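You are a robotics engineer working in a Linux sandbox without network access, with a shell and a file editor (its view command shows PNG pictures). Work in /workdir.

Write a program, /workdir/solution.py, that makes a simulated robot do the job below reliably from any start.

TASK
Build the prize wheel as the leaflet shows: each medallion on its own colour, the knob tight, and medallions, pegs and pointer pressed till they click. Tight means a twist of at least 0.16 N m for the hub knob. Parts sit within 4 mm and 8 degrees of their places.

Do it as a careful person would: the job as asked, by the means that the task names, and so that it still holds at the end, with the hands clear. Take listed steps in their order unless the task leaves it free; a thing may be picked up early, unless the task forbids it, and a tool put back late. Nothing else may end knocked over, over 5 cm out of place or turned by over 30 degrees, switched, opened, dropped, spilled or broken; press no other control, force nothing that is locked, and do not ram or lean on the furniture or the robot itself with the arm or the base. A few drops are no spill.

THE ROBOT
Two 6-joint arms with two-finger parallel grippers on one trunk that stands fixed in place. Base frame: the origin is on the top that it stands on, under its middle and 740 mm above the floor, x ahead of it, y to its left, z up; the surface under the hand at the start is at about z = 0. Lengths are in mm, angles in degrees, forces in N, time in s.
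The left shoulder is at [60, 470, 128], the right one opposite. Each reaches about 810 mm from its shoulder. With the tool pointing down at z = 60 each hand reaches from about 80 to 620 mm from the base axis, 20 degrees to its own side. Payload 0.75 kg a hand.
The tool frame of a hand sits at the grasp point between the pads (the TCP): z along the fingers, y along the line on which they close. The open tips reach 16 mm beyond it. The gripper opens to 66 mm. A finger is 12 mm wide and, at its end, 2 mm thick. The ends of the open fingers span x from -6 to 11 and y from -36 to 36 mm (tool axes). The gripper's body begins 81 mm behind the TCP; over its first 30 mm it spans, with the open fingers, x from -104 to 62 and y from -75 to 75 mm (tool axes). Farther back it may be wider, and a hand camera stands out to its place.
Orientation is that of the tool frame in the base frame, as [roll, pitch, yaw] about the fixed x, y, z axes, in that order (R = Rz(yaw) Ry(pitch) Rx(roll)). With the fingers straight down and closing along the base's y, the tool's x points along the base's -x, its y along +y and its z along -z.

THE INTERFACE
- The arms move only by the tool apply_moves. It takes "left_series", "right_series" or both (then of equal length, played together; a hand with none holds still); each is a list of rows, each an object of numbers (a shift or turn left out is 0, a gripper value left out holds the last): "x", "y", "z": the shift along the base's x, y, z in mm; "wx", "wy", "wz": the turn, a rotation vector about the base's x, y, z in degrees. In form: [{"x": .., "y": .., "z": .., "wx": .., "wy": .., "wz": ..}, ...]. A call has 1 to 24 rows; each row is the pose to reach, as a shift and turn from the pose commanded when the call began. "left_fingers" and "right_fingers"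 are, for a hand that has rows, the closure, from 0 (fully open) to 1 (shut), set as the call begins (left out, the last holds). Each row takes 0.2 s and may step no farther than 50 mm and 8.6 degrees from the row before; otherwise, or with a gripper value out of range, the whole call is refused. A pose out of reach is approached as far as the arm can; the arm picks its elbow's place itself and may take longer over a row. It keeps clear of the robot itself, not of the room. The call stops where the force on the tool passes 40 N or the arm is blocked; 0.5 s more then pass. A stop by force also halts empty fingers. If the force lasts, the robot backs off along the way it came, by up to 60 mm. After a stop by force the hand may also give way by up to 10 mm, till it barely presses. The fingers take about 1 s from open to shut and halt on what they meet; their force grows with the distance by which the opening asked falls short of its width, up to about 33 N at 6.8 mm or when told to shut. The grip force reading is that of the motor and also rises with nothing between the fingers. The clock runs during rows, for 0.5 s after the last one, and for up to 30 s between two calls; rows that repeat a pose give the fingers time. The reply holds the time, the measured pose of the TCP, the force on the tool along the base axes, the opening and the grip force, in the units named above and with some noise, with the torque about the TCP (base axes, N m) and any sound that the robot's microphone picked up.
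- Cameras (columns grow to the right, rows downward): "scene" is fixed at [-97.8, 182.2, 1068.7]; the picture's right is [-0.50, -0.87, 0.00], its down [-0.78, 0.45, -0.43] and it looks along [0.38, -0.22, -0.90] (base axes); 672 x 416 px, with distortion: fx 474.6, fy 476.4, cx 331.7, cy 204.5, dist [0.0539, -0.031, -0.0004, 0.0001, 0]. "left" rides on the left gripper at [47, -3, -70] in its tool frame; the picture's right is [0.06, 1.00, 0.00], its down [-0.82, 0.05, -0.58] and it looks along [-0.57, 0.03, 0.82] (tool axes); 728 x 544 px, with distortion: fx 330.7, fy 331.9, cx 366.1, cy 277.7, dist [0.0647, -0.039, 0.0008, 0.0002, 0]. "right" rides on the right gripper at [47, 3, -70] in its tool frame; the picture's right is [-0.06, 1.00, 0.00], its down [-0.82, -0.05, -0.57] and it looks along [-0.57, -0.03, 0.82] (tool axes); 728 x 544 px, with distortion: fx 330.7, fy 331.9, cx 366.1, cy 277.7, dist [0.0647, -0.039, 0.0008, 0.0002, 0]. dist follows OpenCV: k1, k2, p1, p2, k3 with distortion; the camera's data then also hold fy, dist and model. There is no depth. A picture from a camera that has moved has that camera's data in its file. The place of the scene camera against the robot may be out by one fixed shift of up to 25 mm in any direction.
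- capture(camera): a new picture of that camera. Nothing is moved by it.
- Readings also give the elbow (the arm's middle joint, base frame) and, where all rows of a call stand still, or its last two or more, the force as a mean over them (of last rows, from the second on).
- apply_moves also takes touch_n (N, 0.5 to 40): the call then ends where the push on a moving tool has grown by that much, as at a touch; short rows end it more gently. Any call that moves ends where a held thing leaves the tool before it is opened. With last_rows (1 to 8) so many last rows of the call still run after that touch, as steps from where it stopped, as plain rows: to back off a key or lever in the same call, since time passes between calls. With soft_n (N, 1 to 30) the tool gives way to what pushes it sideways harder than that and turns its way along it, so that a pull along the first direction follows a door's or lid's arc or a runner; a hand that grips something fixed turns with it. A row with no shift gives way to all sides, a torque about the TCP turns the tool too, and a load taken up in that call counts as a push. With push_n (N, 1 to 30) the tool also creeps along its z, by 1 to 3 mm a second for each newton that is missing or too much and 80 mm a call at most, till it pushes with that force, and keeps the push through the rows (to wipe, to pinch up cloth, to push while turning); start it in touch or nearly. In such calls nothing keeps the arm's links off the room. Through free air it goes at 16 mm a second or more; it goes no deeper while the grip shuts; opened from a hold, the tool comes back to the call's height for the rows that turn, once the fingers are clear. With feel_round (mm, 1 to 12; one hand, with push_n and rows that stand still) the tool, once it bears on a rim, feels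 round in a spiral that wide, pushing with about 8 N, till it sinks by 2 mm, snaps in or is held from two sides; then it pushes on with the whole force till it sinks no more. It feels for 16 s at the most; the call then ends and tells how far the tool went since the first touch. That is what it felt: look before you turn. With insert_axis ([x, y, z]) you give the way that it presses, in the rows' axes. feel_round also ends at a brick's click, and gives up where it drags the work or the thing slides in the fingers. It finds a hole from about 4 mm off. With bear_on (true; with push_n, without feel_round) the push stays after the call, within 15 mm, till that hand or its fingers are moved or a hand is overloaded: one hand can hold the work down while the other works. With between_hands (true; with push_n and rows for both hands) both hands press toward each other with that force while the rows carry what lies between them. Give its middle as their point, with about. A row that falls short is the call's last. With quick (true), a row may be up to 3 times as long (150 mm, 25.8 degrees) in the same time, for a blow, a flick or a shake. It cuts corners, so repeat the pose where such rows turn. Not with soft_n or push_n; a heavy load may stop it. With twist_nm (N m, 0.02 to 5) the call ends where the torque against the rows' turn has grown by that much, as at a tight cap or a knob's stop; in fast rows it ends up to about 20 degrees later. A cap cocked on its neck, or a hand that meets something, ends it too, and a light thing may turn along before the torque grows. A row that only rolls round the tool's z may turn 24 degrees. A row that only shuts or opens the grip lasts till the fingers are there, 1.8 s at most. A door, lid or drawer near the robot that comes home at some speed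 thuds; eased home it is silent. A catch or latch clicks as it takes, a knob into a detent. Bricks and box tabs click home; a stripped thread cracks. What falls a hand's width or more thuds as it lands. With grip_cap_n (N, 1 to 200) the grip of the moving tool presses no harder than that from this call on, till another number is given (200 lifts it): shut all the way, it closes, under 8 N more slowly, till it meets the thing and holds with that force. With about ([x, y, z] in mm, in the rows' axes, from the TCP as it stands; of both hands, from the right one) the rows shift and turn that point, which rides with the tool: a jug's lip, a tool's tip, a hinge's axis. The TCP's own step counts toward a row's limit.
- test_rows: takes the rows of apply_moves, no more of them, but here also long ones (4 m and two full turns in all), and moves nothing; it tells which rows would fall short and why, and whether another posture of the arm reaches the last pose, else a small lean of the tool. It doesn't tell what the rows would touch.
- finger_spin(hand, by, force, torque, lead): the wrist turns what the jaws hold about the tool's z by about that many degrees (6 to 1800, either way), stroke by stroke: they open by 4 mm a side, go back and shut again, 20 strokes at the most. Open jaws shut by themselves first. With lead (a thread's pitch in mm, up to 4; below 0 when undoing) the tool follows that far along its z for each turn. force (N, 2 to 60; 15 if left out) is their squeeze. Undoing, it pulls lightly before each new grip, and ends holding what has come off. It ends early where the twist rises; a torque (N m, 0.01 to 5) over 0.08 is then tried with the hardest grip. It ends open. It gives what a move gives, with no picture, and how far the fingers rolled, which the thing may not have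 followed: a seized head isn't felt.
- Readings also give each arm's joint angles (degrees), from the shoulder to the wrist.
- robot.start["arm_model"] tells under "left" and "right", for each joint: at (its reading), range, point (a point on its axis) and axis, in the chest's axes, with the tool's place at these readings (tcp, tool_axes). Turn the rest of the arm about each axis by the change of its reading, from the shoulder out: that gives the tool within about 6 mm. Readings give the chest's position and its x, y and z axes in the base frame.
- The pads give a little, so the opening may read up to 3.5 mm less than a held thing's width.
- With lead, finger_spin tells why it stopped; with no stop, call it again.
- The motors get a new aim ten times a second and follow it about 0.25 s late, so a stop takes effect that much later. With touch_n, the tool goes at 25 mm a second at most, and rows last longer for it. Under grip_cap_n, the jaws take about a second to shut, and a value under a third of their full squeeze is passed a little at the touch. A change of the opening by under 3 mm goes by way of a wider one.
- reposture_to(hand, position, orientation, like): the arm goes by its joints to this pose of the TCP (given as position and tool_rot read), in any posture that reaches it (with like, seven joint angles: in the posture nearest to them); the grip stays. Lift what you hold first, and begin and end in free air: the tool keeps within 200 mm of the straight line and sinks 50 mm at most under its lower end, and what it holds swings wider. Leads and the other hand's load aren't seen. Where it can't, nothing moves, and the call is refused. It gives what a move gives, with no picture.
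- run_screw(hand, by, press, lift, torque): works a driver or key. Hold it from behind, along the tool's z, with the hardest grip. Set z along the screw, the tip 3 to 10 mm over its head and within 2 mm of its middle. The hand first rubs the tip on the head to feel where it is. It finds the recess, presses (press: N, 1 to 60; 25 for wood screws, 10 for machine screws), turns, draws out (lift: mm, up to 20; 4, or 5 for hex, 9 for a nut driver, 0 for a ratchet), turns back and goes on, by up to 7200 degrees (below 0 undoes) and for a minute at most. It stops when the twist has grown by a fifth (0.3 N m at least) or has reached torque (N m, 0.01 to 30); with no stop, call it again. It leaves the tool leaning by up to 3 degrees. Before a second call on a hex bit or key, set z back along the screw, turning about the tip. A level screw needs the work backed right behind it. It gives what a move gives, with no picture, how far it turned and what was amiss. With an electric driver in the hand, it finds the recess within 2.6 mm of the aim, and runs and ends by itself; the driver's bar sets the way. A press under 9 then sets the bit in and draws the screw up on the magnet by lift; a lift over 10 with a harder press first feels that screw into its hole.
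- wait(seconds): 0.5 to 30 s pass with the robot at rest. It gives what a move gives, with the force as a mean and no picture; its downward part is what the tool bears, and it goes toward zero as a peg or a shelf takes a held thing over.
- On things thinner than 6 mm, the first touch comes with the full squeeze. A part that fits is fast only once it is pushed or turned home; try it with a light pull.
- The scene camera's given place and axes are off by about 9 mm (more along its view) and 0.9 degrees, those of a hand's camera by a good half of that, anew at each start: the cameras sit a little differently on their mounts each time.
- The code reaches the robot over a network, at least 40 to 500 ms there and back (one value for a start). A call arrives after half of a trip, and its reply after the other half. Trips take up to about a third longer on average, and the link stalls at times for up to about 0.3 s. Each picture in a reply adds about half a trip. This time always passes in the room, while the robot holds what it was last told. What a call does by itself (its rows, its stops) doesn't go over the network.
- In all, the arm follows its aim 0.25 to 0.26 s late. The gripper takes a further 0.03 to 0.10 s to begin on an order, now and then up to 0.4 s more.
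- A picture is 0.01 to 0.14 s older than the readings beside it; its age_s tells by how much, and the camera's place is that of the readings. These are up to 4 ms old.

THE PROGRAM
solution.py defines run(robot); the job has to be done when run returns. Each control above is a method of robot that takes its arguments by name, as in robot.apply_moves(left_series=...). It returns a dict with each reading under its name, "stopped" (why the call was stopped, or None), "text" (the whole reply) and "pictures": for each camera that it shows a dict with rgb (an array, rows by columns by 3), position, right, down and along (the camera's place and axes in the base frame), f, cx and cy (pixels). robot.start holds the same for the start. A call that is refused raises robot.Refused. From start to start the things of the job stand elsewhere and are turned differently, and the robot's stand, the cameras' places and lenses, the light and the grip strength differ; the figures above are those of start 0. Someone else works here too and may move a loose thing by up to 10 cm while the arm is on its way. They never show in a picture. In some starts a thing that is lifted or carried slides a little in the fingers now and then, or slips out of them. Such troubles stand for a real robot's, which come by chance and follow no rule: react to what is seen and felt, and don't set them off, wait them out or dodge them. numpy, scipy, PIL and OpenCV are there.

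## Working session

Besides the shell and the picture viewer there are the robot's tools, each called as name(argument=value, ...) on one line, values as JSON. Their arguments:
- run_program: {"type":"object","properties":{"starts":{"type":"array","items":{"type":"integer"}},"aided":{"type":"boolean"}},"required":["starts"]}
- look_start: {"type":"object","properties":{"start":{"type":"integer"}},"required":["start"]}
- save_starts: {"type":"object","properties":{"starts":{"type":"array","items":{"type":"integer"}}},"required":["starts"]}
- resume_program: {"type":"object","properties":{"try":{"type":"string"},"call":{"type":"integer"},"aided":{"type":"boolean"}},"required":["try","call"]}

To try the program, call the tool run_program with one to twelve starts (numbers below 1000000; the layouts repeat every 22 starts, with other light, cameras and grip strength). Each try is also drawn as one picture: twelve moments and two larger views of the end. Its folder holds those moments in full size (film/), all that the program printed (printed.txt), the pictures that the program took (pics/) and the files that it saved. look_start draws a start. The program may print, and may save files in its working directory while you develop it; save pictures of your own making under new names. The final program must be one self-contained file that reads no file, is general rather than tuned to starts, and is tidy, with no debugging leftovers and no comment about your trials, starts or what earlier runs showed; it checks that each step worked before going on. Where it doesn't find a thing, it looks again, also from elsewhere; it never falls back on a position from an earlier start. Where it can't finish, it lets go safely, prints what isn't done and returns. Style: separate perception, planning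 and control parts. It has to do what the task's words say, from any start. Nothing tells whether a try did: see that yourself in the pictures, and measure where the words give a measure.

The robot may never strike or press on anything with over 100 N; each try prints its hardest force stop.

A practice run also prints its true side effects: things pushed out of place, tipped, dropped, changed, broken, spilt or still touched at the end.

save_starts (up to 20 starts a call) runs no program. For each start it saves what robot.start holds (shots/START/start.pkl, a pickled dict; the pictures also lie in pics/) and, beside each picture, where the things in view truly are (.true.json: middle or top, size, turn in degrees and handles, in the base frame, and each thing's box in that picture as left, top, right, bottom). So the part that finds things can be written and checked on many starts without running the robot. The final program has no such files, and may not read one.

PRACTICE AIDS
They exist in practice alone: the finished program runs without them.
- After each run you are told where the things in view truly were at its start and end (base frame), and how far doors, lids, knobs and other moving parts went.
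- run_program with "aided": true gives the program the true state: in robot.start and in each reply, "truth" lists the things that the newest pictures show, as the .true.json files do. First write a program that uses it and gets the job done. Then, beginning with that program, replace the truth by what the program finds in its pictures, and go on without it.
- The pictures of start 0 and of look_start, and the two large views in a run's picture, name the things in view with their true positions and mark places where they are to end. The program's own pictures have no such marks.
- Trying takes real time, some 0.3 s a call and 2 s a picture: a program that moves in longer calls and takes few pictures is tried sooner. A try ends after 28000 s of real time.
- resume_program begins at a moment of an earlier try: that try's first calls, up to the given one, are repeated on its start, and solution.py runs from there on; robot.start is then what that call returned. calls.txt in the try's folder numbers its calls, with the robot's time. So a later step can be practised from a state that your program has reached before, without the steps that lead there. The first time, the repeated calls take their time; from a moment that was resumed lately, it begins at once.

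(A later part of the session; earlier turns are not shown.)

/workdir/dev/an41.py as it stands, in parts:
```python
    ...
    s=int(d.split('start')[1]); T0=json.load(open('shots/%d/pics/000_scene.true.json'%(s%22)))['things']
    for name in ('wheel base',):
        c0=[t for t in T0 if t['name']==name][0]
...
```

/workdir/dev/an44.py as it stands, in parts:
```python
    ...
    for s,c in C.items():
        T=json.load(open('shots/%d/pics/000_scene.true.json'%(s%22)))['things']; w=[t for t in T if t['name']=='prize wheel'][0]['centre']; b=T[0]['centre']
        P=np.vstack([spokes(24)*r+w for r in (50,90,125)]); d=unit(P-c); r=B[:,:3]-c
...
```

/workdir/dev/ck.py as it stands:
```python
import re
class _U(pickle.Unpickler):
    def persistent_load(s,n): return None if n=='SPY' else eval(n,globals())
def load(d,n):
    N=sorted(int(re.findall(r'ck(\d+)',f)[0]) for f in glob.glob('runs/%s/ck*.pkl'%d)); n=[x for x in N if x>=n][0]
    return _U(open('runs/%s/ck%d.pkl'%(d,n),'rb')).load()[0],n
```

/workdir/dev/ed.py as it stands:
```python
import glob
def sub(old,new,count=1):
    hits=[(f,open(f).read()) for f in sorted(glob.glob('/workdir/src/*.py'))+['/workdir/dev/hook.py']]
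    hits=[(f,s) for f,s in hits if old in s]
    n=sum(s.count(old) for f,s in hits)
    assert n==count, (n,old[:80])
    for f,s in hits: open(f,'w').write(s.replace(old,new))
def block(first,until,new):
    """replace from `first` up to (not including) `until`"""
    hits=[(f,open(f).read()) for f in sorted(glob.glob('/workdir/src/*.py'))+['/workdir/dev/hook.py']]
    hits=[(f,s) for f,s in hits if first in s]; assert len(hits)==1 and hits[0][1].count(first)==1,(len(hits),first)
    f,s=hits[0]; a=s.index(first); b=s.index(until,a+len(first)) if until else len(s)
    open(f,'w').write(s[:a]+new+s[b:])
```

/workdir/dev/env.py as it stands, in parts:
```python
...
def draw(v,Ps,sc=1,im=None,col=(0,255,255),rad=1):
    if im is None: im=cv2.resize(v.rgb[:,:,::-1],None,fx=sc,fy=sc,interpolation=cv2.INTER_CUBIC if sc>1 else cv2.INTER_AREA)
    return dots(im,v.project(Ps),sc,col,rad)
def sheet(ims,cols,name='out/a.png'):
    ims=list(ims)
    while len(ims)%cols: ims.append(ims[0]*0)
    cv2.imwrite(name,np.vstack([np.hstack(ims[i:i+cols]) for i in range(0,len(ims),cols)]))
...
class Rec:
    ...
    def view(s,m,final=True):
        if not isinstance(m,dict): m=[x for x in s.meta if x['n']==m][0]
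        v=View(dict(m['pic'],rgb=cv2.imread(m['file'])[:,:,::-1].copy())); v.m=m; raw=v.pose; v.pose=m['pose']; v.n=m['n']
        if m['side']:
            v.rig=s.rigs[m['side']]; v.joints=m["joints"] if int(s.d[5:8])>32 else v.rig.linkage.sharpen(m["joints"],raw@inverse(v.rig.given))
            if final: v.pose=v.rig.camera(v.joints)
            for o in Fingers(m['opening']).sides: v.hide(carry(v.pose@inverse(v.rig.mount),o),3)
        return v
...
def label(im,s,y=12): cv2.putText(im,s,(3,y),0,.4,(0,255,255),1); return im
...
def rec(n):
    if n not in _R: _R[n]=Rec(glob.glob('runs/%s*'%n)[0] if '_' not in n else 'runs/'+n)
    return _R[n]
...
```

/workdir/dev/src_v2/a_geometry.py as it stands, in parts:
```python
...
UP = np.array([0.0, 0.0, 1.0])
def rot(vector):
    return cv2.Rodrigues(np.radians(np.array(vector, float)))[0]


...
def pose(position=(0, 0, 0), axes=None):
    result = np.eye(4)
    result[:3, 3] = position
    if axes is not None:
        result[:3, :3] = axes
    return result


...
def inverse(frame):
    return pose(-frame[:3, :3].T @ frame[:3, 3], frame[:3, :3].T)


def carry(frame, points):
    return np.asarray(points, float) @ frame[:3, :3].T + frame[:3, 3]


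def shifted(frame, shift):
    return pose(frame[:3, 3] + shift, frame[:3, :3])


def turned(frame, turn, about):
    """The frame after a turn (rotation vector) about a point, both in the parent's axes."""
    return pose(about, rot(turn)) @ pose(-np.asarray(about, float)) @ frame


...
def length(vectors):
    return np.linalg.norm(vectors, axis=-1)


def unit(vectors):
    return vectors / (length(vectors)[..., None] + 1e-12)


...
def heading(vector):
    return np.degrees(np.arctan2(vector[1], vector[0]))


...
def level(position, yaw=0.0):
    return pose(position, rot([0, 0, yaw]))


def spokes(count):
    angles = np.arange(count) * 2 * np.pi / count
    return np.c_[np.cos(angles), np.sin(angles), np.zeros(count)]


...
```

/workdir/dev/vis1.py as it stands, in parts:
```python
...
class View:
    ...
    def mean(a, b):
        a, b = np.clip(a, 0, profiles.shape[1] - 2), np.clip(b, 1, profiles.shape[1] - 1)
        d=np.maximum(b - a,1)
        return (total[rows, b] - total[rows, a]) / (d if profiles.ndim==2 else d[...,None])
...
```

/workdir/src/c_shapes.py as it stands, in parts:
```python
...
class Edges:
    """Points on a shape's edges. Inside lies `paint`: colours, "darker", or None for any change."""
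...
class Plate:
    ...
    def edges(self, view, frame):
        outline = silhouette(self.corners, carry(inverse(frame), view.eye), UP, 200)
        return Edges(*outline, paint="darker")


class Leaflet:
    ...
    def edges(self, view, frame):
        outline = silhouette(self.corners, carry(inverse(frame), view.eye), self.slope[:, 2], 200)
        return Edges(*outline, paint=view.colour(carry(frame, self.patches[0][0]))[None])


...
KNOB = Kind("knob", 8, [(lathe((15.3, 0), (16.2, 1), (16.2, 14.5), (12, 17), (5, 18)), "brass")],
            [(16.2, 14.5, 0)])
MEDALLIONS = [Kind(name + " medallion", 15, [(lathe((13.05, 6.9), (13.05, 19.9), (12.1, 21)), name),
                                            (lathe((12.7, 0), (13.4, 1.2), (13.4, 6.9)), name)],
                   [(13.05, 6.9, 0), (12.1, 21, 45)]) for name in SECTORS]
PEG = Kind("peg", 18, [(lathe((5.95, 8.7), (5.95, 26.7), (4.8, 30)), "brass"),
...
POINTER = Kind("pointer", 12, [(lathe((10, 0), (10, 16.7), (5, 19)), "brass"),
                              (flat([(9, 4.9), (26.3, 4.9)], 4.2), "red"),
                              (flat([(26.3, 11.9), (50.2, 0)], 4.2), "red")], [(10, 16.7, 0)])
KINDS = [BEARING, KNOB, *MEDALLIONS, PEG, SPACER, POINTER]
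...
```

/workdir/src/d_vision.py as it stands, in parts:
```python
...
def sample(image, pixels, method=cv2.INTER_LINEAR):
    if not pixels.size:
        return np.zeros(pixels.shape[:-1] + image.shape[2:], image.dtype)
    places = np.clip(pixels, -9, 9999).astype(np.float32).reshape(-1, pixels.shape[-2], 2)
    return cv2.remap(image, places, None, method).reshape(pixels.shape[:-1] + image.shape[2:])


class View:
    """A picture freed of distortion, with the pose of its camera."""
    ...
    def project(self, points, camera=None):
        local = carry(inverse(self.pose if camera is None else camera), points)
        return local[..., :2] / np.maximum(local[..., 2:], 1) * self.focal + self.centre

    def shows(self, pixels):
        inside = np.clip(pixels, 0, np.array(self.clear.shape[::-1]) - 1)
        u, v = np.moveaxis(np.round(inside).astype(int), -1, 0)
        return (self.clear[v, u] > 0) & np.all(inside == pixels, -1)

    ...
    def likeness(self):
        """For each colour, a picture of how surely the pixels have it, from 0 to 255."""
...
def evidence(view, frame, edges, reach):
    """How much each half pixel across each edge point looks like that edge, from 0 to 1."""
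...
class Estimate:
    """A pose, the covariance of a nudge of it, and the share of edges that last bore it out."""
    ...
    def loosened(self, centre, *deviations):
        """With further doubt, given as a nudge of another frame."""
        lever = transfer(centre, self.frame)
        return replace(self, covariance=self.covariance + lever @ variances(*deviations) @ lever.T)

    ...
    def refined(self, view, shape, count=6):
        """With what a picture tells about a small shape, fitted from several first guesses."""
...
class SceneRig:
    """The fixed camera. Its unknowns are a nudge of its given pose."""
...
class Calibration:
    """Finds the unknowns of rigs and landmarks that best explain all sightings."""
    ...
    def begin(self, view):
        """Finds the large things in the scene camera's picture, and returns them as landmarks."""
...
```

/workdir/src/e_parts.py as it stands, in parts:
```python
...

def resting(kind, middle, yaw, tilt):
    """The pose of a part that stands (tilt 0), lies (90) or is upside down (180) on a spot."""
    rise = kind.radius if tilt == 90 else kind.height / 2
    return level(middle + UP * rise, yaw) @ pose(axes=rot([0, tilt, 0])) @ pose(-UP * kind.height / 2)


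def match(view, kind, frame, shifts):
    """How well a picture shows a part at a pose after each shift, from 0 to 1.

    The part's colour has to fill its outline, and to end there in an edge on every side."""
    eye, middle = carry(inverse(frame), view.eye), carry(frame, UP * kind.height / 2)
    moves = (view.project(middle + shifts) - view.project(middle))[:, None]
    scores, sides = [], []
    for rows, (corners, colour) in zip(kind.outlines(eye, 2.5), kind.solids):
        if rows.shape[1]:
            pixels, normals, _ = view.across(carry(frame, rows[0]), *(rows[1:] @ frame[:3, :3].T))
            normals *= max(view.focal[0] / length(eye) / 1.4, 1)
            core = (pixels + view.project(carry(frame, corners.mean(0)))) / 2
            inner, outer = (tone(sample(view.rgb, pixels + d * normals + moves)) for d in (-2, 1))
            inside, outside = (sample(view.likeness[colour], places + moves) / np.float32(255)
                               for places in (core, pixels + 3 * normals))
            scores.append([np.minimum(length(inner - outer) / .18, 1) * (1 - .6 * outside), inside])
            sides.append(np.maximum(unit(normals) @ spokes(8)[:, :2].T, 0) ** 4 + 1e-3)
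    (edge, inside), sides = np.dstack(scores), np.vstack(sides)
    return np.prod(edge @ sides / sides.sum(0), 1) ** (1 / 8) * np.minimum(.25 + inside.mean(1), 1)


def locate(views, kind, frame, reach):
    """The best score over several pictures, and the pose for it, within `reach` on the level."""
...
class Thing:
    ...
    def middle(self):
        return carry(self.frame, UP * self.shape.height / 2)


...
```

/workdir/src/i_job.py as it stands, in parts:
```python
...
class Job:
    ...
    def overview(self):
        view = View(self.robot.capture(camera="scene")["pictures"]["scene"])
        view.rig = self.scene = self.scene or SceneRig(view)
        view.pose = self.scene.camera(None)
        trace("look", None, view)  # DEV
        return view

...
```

View /workdir/out/a.png

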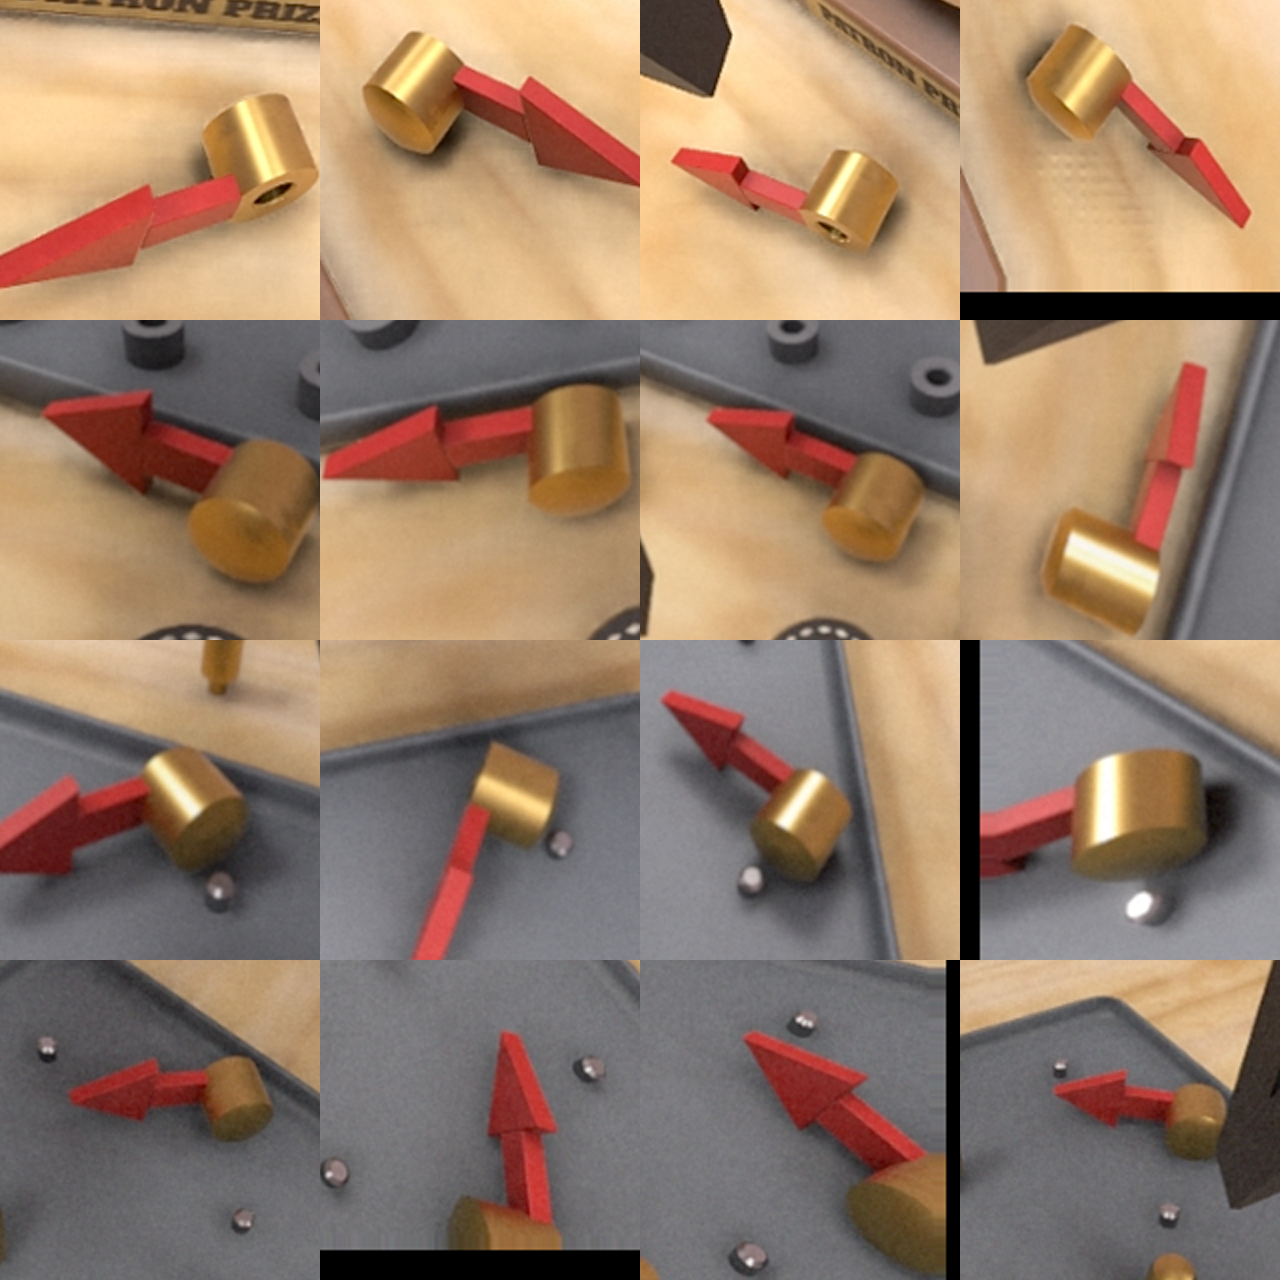

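```bash
cd /workdir && python3 - <<'E'
exec(open('dev/ed.py').read())
block('def resting(kind, middle, yaw, tilt):','def match(','''def resting(kind, middle, yaw, tilt):
    """The pose of a part that stands (tilt 0), lies (90) or is upside down (180) on a spot."""
    frame = level(middle, yaw) @ pose(axes=rot([tilt, 0, 0])) @ pose(-UP * kind.height / 2)
    return shifted(frame, UP * (middle[2] - carry(frame, kind.corners)[:, 2].min()))


''')
sub("            [(16.2, 14.5, 0)])","            [(16.2, 14.5, 0), (15.3, 0, -90), (4.3, 0, -90)])")
sub("[(13.05, 6.9, 0), (12.1, 21, 45)])","[(13.05, 6.9, 0), (12.1, 21, 45), (12.7, 0, -90)])")
E
cat > dev/an46.py <<'E'
exec(open('dev/env.py').read())
exec(open('dev/ck.py').read())
def tinted(view, kind, frame):
    eye = carry(inverse(frame), view.eye); out=[]
    for (corners,colour),sign in zip(kind.solids,(1,-1)):
        z0,z1=corners[:,2].min(),corners[:,2].max()
        side=spokes(32); 
        P=np.vstack([side*kind.radius+UP*z for z in np.arange(z0+2,z1-1,3)]+[side*r+UP*(z1 if sign>0 else z0) for r in (4,8)])
        N=np.vstack([side for z in np.arange(z0+2,z1-1,3)]+[side*0+UP*sign]*2)
        px=view.project(carry(frame,P[np.sum(unit(eye-P)*N,1)>.3])); px=px[view.shows(px)]
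        l=sample(view.likeness[colour],px)/255.
        out+=list(l if sign>0 else 1-l)
    return np.mean(out) if out else .5
def studied(views, kind, spot):
    tilts = (0, 45, 90, 135, 180) + (-45, -90, -135) * (kind is POINTER)
    guesses=[locate(views, kind, resting(kind, spot, yaw, tilt), 17.5)
             for tilt in tilts for yaw in range(0, 360, 30 if tilt % 180 or kind is POINTER else 360)]
    guesses=sorted(guesses,key=lambda g:-g[0])[:5]
    res=[]
    for (score,frame),flip in itertools.product(guesses,(0,180)):
        mid=carry(frame,UP*kind.height/2); frame=turned(frame,frame[:3,0]*flip,mid)
        est=Estimate(frame,np.eye(6)/100)
        for doubt in (1,.5):
            est=Estimate(est.frame,np.eye(6)/100).loosened(pose(mid),doubt*np.array([2.5,2.5,3,15,15,15])); sh=[]; ti=[]
            for v in views:
                est=est.loosened(est.frame,1,1,1,.3,.3,.3).refined(v,kind,2); sh.append(est.share); ti.append(tinted(v,kind,est.frame) if kind in MEDALLIONS else 0)
        res.append((np.mean(sh),np.mean(ti),locate(views,kind,est.frame,1.25)[0],est.frame))
    return res
for d in sys.argv[1:]:
    d='047_start'+d
    R=rec(d); job,_=load(d,100); b=job.bench
    for name,t,n0,n1,ns,fl in pickle.load(open('runs/%s/cases.pkl'%d,'rb')):
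        k=[k for k in KINDS if k.name==name][0]; c=np.array(t['centre'],float); V=[R.view(n) for n in ns]
        if k is POINTER:
            c={'37':(165,92,12),'52':(231,-189,12),'57':(368,-305,14)}.get(d[-2:]); 
            if not c: continue
            c=np.array(c,float); V=[R.view(m) for m in sorted([m for m in R.meta if m['side'] and m['n']>n1],key=lambda m:length(m['pose'][:3,3]-c))[:14]]; V=[v for v in V if v.shows(v.project(c+spokes(8)*20)).all()][:4]
        if not V: print('no views',name); continue
        t0=time.time(); res=studied(V,k,np.r_[c[:2],fl]); res.sort(key=lambda r:-sum(r[:3])); u=[]
        for r in res:
            if all(r[3][:3,2]@q[3][:3,2]<.9 for q in u): u.append(r)
        print(d[9:],name[:6],t['tilt'],t['yaw'],'%.0fs'%(time.time()-t0),(carry(u[0][3],UP*k.height/2)-c).round(),' | '.join('%.2f %.2f %.2f t%.0f h%.0f'%(*r[:3],np.degrees(np.arccos(r[3][2,2])),heading(r[3][:,2])) for r in u[:2]),flush=True)
E
(python3 dev/an46.py 2 37 > out/s1.txt 2>&1 & python3 dev/an46.py 51 52 57 > out/s2.txt 2>&1; wait); cat out/s1.txt out/s2.txt
```

```text
2 knob 90 161.0 4s [ 8. -3. -3.] 0.73 0.00 0.84 t92 h-108 | 0.72 0.00 0.81 t92 h72
2 red me 90 29.0 4s [ 3. -6. -1.] 0.79 1.00 0.74 t91 h118 | 0.58 0.65 0.66 t16 h176
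2 yellow 0 -77.0 4s [ 1. -5.  1.] 0.79 0.91 0.95 t2 h-127 | 0.58 0.72 0.83 t86 h-130
2 green  90 101.0 4s [ 2. -6. -1.] 0.79 0.99 0.83 t91 h-170 | 0.53 0.80 0.70 t22 h-87
2 blue m 0 164.0 4s [ 2. -7. -2.] 0.74 0.99 0.94 t6 h55 | 0.58 0.71 0.89 t83 h-88
2 white  90 5.0 4s [ 0. -5. -2.] 0.43 0.70 0.64 t13 h-100 | 0.44 0.53 0.70 t88 h-171
2 black  180 4.0 4s [ 3. -5. -0.] 0.68 0.84 0.32 t165 h-21 | 0.42 0.54 0.29 t100 h-168
2 spacer 90 -34.0 3s [ 6. -6. -4.] 0.77 0.00 0.67 t90 h-126 | 0.78 0.00 0.66 t90 h54
2 peg 90 83.0 3s [ 3. -3. -2.] 0.75 0.00 0.87 t90 h172 | 0.56 0.00 0.73 t100 h-3
2 peg 90 160.0 3s [ 5. -6. -0.] 0.75 0.00 0.81 t94 h70 | 0.65 0.00 0.69 t80 h-105
37 knob 0 -47.0 4s [-3.  0. -1.] 0.80 0.00 0.86 t1 h-26 | 0.70 0.00 0.84 t174 h100
37 pointe -1 0 7s [-2. -0. -1.] 0.52 0.00 0.70 t79 h23 | 0.40 0.00 0.59 t89 h-144
37 red me 0 104.0 4s [-3.  1.  0.] 0.77 0.99 0.95 t2 h-67 | 0.58 0.78 0.85 t89 h-95
37 yellow 90 178.0 4s [-3.  1. -2.] 0.79 0.85 0.75 t88 h88 | 0.58 0.75 0.74 t33 h166
37 green  80 -126.0 4s [-6. -0. -2.] 0.55 0.81 0.76 t33 h96 | 0.55 0.74 0.80 t41 h47
37 white  90 -88.0 4s [-5.  1. -2.] 0.73 0.91 0.64 t89 h2 | 0.38 0.64 0.52 t24 h68
37 black  0 59.0 4s [-2.  2. -1.] 0.68 0.76 0.76 t1 h-68 | 0.65 0.33 0.76 t178 h-81
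37 peg 90 -53.0 3s [-5.  0.  0.] 0.74 0.00 0.68 t88 h37 | 0.61 0.00 0.65 t95 h-87
37 peg 90 87.0 3s [-3.  1. -0.] 0.76 0.00 0.88 t92 h-4 | 0.56 0.00 0.76 t127 h-0
51 knob 8 -150.0 4s [ 2.  2. -3.] 0.75 0.00 0.72 t7 h-13 | 0.69 0.00 0.72 t174 h-160
51 red me 0 14.0 4s [ 1.  3. -1.] 0.79 0.99 0.95 t1 h-76 | 0.59 0.76 0.86 t80 h-165
51 yellow 90 -147.0 4s [ 3.  2. -8.] 0.54 0.75 0.70 t17 h36 | 0.53 0.53 0.67 t84 h-145
51 green  90 115.0 4s [ 2.  0. -7.] 0.77 0.99 0.69 t91 h-154 | 0.51 0.71 0.62 t18 h-141
51 blue m 0 -56.0 4s [ 2.  3. -1.] 0.76 0.96 0.95 t0 h18 | 0.52 0.72 0.84 t82 h-67
51 white  90 -148.0 4s [ 2.  4. -1.] 0.46 0.69 0.65 t21 h-150 | 0.46 0.63 0.68 t49 h-153
51 black  0 42.0 4s [ 1.  5. -1.] 0.70 0.69 0.81 t6 h1 | 0.65 0.40 0.80 t169 h-47
51 spacer 0 81.0 3s [ 2.  2. -2.] 0.73 0.00 0.77 t180 h-62 | 0.74 0.00 0.75 t0 h129
51 peg 90 89.0 3s [ 3.  4. -2.] 0.72 0.00 0.66 t88 h179 | 0.55 0.00 0.58 t128 h161
51 peg 90 142.0 3s [ 3.  4. -1.] 0.77 0.00 0.90 t89 h-127 | 0.62 0.00 0.75 t108 h55
52 knob 180 -156.0 4s [ 1.  0. -1.] 0.74 0.00 0.84 t179 h-179 | 0.73 0.00 0.83 t5 h81
52 pointe -1 0 6s [ 1.  1. -3.] 0.78 0.00 0.86 t91 h-179 | 0.61 0.00 0.70 t161 h-174
52 red me 90 87.0 4s [1. 0. 1.] 0.58 0.67 0.84 t38 h92 | 0.56 0.75 0.76 t41 h-118
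52 yellow 90 147.0 4s [ 2.  2. -2.] 0.76 0.85 0.75 t92 h-123 | 0.53 0.76 0.69 t23 h-83
52 green  90 -68.0 4s [ 3.  1. -1.] 0.78 0.98 0.78 t91 h-158 | 0.55 0.67 0.73 t27 h-66
52 blue m 0 7.0 4s [2. 0. 0.] 0.73 0.97 0.94 t2 h89 | 0.51 0.68 0.80 t82 h-56
52 white  0 128.0 4s [1. 2. 2.] 0.66 0.90 0.85 t1 h91 | 0.31 0.66 0.66 t80 h25
52 black  90 -148.0 4s [ 4.  1. -2.] 0.74 0.73 0.69 t91 h122 | 0.46 0.71 0.62 t26 h-171
52 spacer 0 -32.0 4s [1. 2. 0.] 0.73 0.00 0.77 t0 h43 | 0.70 0.00 0.79 t180 h-144
52 peg 90 -32.0 3s [ 2.  1. -2.] 0.67 0.00 0.82 t98 h-123 | 0.52 0.00 0.68 t58 h-114
52 peg 90 -75.0 3s [ 2.  1. -2.] 0.74 0.00 0.86 t87 h13 | 0.51 0.00 0.67 t96 h-165
57 knob 0 52.0 4s [ 4.  2. -0.] 0.80 0.00 0.78 t0 h59 | 0.71 0.00 0.78 t175 h100
57 pointe -1 0 6s [-7.  7.  0.] 0.80 0.00 0.82 t92 h-127 | 0.55 0.00 0.62 t145 h-89
57 red me 23 9.0 4s [4. 2. 1.] 0.79 0.99 0.95 t24 h81 | 0.76 0.14 0.95 t153 h-96
57 yellow 90 -73.0 4s [ 3.  2. -0.] 0.79 0.82 0.76 t90 h-162 | 0.62 0.72 0.73 t22 h-84
no views green medallion
57 blue m 0 -142.0 4s [3. 2. 1.] 0.78 0.99 0.95 t2 h-102 | 0.57 0.69 0.87 t79 h9
57 white  90 32.0 4s [3. 1. 2.] 0.72 0.78 0.64 t90 h-58 | 0.47 0.63 0.59 t18 h-176
57 black  88 116.0 4s [ 2. -1. -1.] 0.76 0.82 0.60 t88 h31 | 0.56 0.67 0.57 t22 h96
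57 spacer 90 74.0 4s [ 4.  3. -0.] 0.66 0.00 0.55 t88 h165 | 0.66 0.00 0.55 t91 h-15
57 peg 90 -62.0 3s [5. 1. 1.] 0.71 0.00 0.85 t95 h-154 | 0.61 0.00 0.71 t101 h34
57 peg 0 -39.0 3s [ 4.  2. -0.] 0.74 0.00 0.79 t2 h-98 | 0.69 0.00 0.74 t177 h103
```

```bash
cd /workdir && python3 - <<'E'
s=open('dev/an46.py').read()
s=s.replace("[:5]\n","[:38]\n").replace("itertools.product(guesses,(0,180))","itertools.product(guesses,(0,))")
s=s.replace("ti.append(tinted(v,kind,est.frame) if kind in MEDALLIONS else 0)","ti.append(tinted(v,kind,est.frame) if kind in MEDALLIONS else bored(v,kind,est.frame) if kind is KNOB else 0)")
s=s.replace("def studied(","""def bored(view,kind,frame):
    eye=carry(inverse(frame),view.eye); total=0
    for z,side in ((0,-1),(kind.height,1)):
        if unit(eye-UP*z)[2]*side>.25:
            out=spokes(24); total-=side*evidence(view,frame,Edges(out*4.3+UP*z,np.cross(UP,out),out),2)[2].max(1).mean()
    return total
def studied(""").replace(".refined(v,kind,2)",".refined(v,kind,1)")
s=s.replace("        if not V: print","        if not(k in (KNOB,POINTER) or k in MEDALLIONS and t['tilt']>20): continue\n        if not V: print")
open('dev/an46.py','w').write(s)
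E
(python3 dev/an46.py 2 37 > out/s1.txt 2>&1 & python3 dev/an46.py 51 52 57 > out/s2.txt 2>&1; wait); cat out/s1.txt out/s2.txt
```

```text
2 knob 90 161.0 7s [ 8. -3. -3.] 0.73 0.38 0.83 t93 h-108 | 0.72 -0.09 0.80 t92 h72
2 red me 90 29.0 7s [ 3. -6. -1.] 0.79 1.00 0.74 t91 h118 | 0.57 0.66 0.66 t17 h173
2 green  90 101.0 7s [ 2. -6. -1.] 0.79 0.99 0.83 t91 h-170 | 0.53 0.83 0.75 t29 h-176
2 white  90 5.0 7s [ 0. -6.  1.] 0.76 0.93 0.62 t89 h-86 | 0.43 0.72 0.62 t15 h-56
2 black  180 4.0 7s [ 2. -5. -1.] 0.72 0.84 0.32 t172 h-6 | 0.40 0.53 0.30 t114 h84
37 knob 0 -47.0 7s [-3.  0. -1.] 0.80 -0.02 0.85 t1 h-27 | 0.70 0.02 0.84 t174 h100
37 pointe -1 0 9s [-2. -0. -1.] 0.52 0.00 0.70 t79 h23 | 0.50 0.00 0.60 t121 h-147
37 yellow 90 178.0 7s [-3.  1. -2.] 0.79 0.85 0.75 t88 h87 | 0.59 0.75 0.77 t32 h173
37 green  80 -126.0 6s [-4.  0.  0.] 0.75 0.95 0.78 t81 h146 | 0.56 0.74 0.84 t22 h25
37 white  90 -88.0 6s [-5.  1. -2.] 0.74 0.90 0.64 t89 h2 | 0.40 0.65 0.50 t27 h-10
51 knob 8 -150.0 7s [ 2.  2. -5.] 0.60 0.23 0.71 t135 h-23 | 0.76 -0.02 0.72 t7 h-13
51 yellow 90 -147.0 7s [ 3.  3. -6.] 0.72 0.69 0.70 t86 h122 | 0.54 0.76 0.69 t18 h42
51 green  90 115.0 7s [ 2.  0. -7.] 0.77 0.99 0.69 t91 h-154 | 0.47 0.75 0.58 t32 h-146
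51 white  90 -148.0 7s [1. 4. 0.] 0.75 0.68 0.60 t89 h-58 | 0.46 0.68 0.65 t34 h-56
52 knob 180 -156.0 6s [ 1.  0. -1.] 0.74 0.82 0.84 t179 h-168 | 0.48 0.17 0.78 t140 h56
52 pointe -1 0 9s [ 1.  1. -3.] 0.78 0.00 0.86 t91 h-179 | 0.61 0.00 0.70 t160 h-176
52 red me 90 87.0 7s [ 1.  1. -1.] 0.78 1.00 0.73 t91 h177 | 0.58 0.67 0.83 t39 h93
52 yellow 90 147.0 7s [ 2.  2. -2.] 0.76 0.85 0.75 t92 h-122 | 0.53 0.78 0.73 t28 h167
52 green  90 -68.0 7s [ 3.  1. -1.] 0.78 0.98 0.79 t91 h-158 | 0.49 0.83 0.69 t39 h173
52 black  90 -148.0 7s [ 3.  1. -2.] 0.74 0.73 0.70 t91 h122 | 0.46 0.71 0.63 t27 h-170
57 knob 0 52.0 6s [ 4.  2. -0.] 0.80 -0.02 0.78 t0 h79 | 0.71 0.04 0.77 t175 h97
57 pointe -1 0 8s [-7.  7.  0.] 0.80 0.00 0.82 t92 h-127 | 0.56 0.00 0.62 t171 h-94
57 red me 23 9.0 7s [4. 2. 1.] 0.79 0.99 0.95 t24 h79 | 0.67 0.94 0.87 t14 h-33
57 yellow 90 -73.0 7s [ 3.  2. -0.] 0.78 0.83 0.76 t90 h-162 | 0.63 0.72 0.74 t22 h-82
no views green medallion
57 white  90 32.0 7s [3. 1. 2.] 0.72 0.78 0.63 t90 h-58 | 0.49 0.72 0.63 t15 h-114
57 black  88 116.0 7s [ 2. -0. -1.] 0.75 0.82 0.60 t88 h31 | 0.57 0.68 0.57 t33 h108
```

save_starts(starts=[500,501,502,503,504,505,506,507,508,509,510,511,512,513,514,515,516,517,518,519])

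```text
shots/500: start.pkl, pics/000_scene.true.json, pics/000_right.true.json, pics/000_left.true.json
shots/501: start.pkl, pics/000_scene.true.json, pics/000_right.true.json, pics/000_left.true.json
shots/502: start.pkl, pics/000_scene.true.json, pics/000_right.true.json, pics/000_left.true.json
shots/503: start.pkl, pics/000_scene.true.json, pics/000_right.true.json, pics/000_left.true.json
shots/504: start.pkl, pics/000_scene.true.json, pics/000_right.true.json, pics/000_left.true.json
shots/505: start.pkl, pics/000_scene.true.json, pics/000_right.true.json, pics/000_left.true.json
shots/506: start.pkl, pics/000_scene.true.json, pics/000_right.true.json, pics/000_left.true.json
shots/507: start.pkl, pics/000_scene.true.json, pics/000_right.true.json, pics/000_left.true.json
shots/508: start.pkl, pics/000_scene.true.json, pics/000_right.true.json, pics/000_left.true.json
shots/509: start.pkl, pics/000_scene.true.json, pics/000_right.true.json, pics/000_left.true.json
shots/510: start.pkl, pics/000_scene.true.json, pics/000_right.true.json, pics/000_left.true.json
shots/511: start.pkl, pics/000_scene.true.json, pics/000_right.true.json, pics/000_left.true.json
shots/512: start.pkl, pics/000_scene.true.json, pics/000_right.true.json, pics/000_left.true.json
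shots/513: start.pkl, pics/000_scene.true.json, pics/000_right.true.json, pics/000_left.true.json
shots/514: start.pkl, pics/000_scene.true.json, pics/000_right.true.json, pics/000_left.true.json
shots/515: start.pkl, pics/000_scene.true.json, pics/000_right.true.json, pics/000_left.true.json
shots/516: start.pkl, pics/000_scene.true.json, pics/000_right.true.json, pics/000_left.true.json
shots/517: start.pkl, pics/000_scene.true.json, pics/000_right.true.json, pics/000_left.true.json
shots/518: start.pkl, pics/000_scene.true.json, pics/000_right.true.json, pics/000_left.true.json
shots/519: start.pkl, pics/000_scene.true.json, pics/000_right.true.json, pics/000_left.true.json
```

```bash
cd /workdir && cat > dev/an47.py <<'E'
exec(open('dev/env.py').read())
_s=search; LOG=[]
def search(*a):
    r=_s(*a)
    if a[3][2,2]<.01: LOG.append('| %.2f'%r[1])
    return r
def trace(tag,*a):
    if tag=='sight': LOG.append('%.2f'%a[2].share)
ims=[]
for s in [6,21]+list(range(500,520)):
    st=pickle.load(open('shots/%d/start.pkl'%s,'rb')); v=View(st['pictures']['scene']); v.rig=SceneRig(v); eye=v.eye.round(); LOG.clear()
    M=Calibration().begin(v); T=json.load(open('shots/%d/pics/000_scene.true.json'%s))['things']
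    e=[round(length((M[i].frame[:3,3]-[t for t in T if t['name']==n][0]['centre'])[:2])) for i,n in ((0,'wheel base'),(2,'prize wheel'))]
    print(s,eye,e,' '.join(LOG))
    if eye[2]<1000: ims.append(label(draw(v,np.vstack([carry(m.frame,m.shape.edges(v,m.frame).points) for m in M])),str(s)))
sheet(ims,2)
E
python3 dev/an47.py
```

```text
6 [-133.  560.  858.] [9, 153] | 0.93 0.82 | 0.83 0.83 | 0.38 | 0.41 0.44 | 0.87 0.57
21 [-290. -573.  714.] [41, 39] | 0.83 0.78 | 0.78 0.78 | 0.66 0.36 | 0.33 0.80 | 0.73 0.46
500 [ -65.  -42. 1104.] [11, 21] | 0.82 0.53 | 0.92 0.84 | 0.56 0.21 | 0.60 0.64 | 0.52 0.42
501 [-239. -247. 1402.] [25, 23] | 0.70 0.66 | 0.90 0.83 | 0.53 0.23 | 0.64 0.60 | 0.73 0.58
502 [ -70.  -50. 1052.] [14, 13] | 0.95 0.73 | 0.92 0.84 | 0.91 0.39 | 0.68 0.84 | 0.88 0.65
503 [ -69.  146. 1126.] [11, 9] | 0.66 0.54 | 0.84 0.72 | 0.67 0.21 | 0.55 0.57 | 0.60 0.21
504 [  26.  -12. 1116.] [24, 24] | 0.54 0.52 | 0.90 0.72 | 0.90 0.37 | 0.57 0.57 | 0.75 0.53
505 [-90.  -4. 607.] [8, 7] | 0.90 0.76 | 0.88 0.84 | 0.81 0.39 | 0.52 0.75 | 0.68 0.55
506 [  84.   66. 1143.] [16, 16] | 0.62 0.54 | 0.90 0.78 | 0.90 0.37 | 0.60 0.79 | 0.86 0.65
507 [  73. -121. 1067.] [13, 13] | 0.82 0.64 | 0.79 0.59 | 0.44 0.19 | 0.61 0.56 | 0.57 0.40
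508 [  -8. -130. 1121.] [12, 12] | 0.93 0.66 | 0.91 0.77 | 0.91 0.39 | 0.68 0.84 | 0.87 0.67
509 [ -97.   88. 1092.] [12, 330] | 0.93 0.73 | 0.91 0.84 | 0.40 | 0.46 0.34 | 0.66 0.21
510 [  34.  -57. 1136.] [37, 33] | 0.94 0.72 | 0.88 0.85 | 0.90 0.41 | 0.67 0.84 | 0.88 0.62
511 [ -38.  281. 1071.] [11, 17] | 0.79 0.54 | 0.92 0.84 | 0.48 0.18 | 0.62 0.55 | 0.56 0.04
512 [ -95.  298. 1414.] [15, 16] | 0.66 0.60 | 0.80 0.72 | 0.90 0.35 | 0.54 0.69 | 0.77 0.55
513 [ -48.  196. 1079.] [17, 20] | 0.60 0.53 | 0.83 0.73 | 0.89 0.36 | 0.56 0.67 | 0.72 0.52
514 [  39.  209. 1075.] [25, 26] | 0.95 0.70 | 0.92 0.85 | 0.90 0.38 | 0.65 0.82 | 0.86 0.69
515 [  66.   15. 1160.] [4, 5] | 0.60 0.54 | 0.78 0.64 | 0.90 0.34 | 0.63 0.81 | 0.84 0.71
516 [  41.   -8. 1132.] [28, 35] | 0.74 0.56 | 0.91 0.85 | 0.53 0.16 | 0.67 0.63 | 0.66 0.59
517 [-152.  627.  881.] [8, 175] | 0.92 0.79 | 0.90 0.85 | 0.42 | 0.37 0.28 | 0.82 0.54
518 [  82.   40. 1069.] [22, 366] | 0.78 0.57 | 0.79 0.65 | 0.39 0.14 | 0.35 0.29 | 0.71 0.64
519 [ -14.   45. 1111.] [25, 20] | 0.95 0.68 | 0.92 0.85 | 0.90 0.39 | 0.62 0.75 | 0.87 0.68
```

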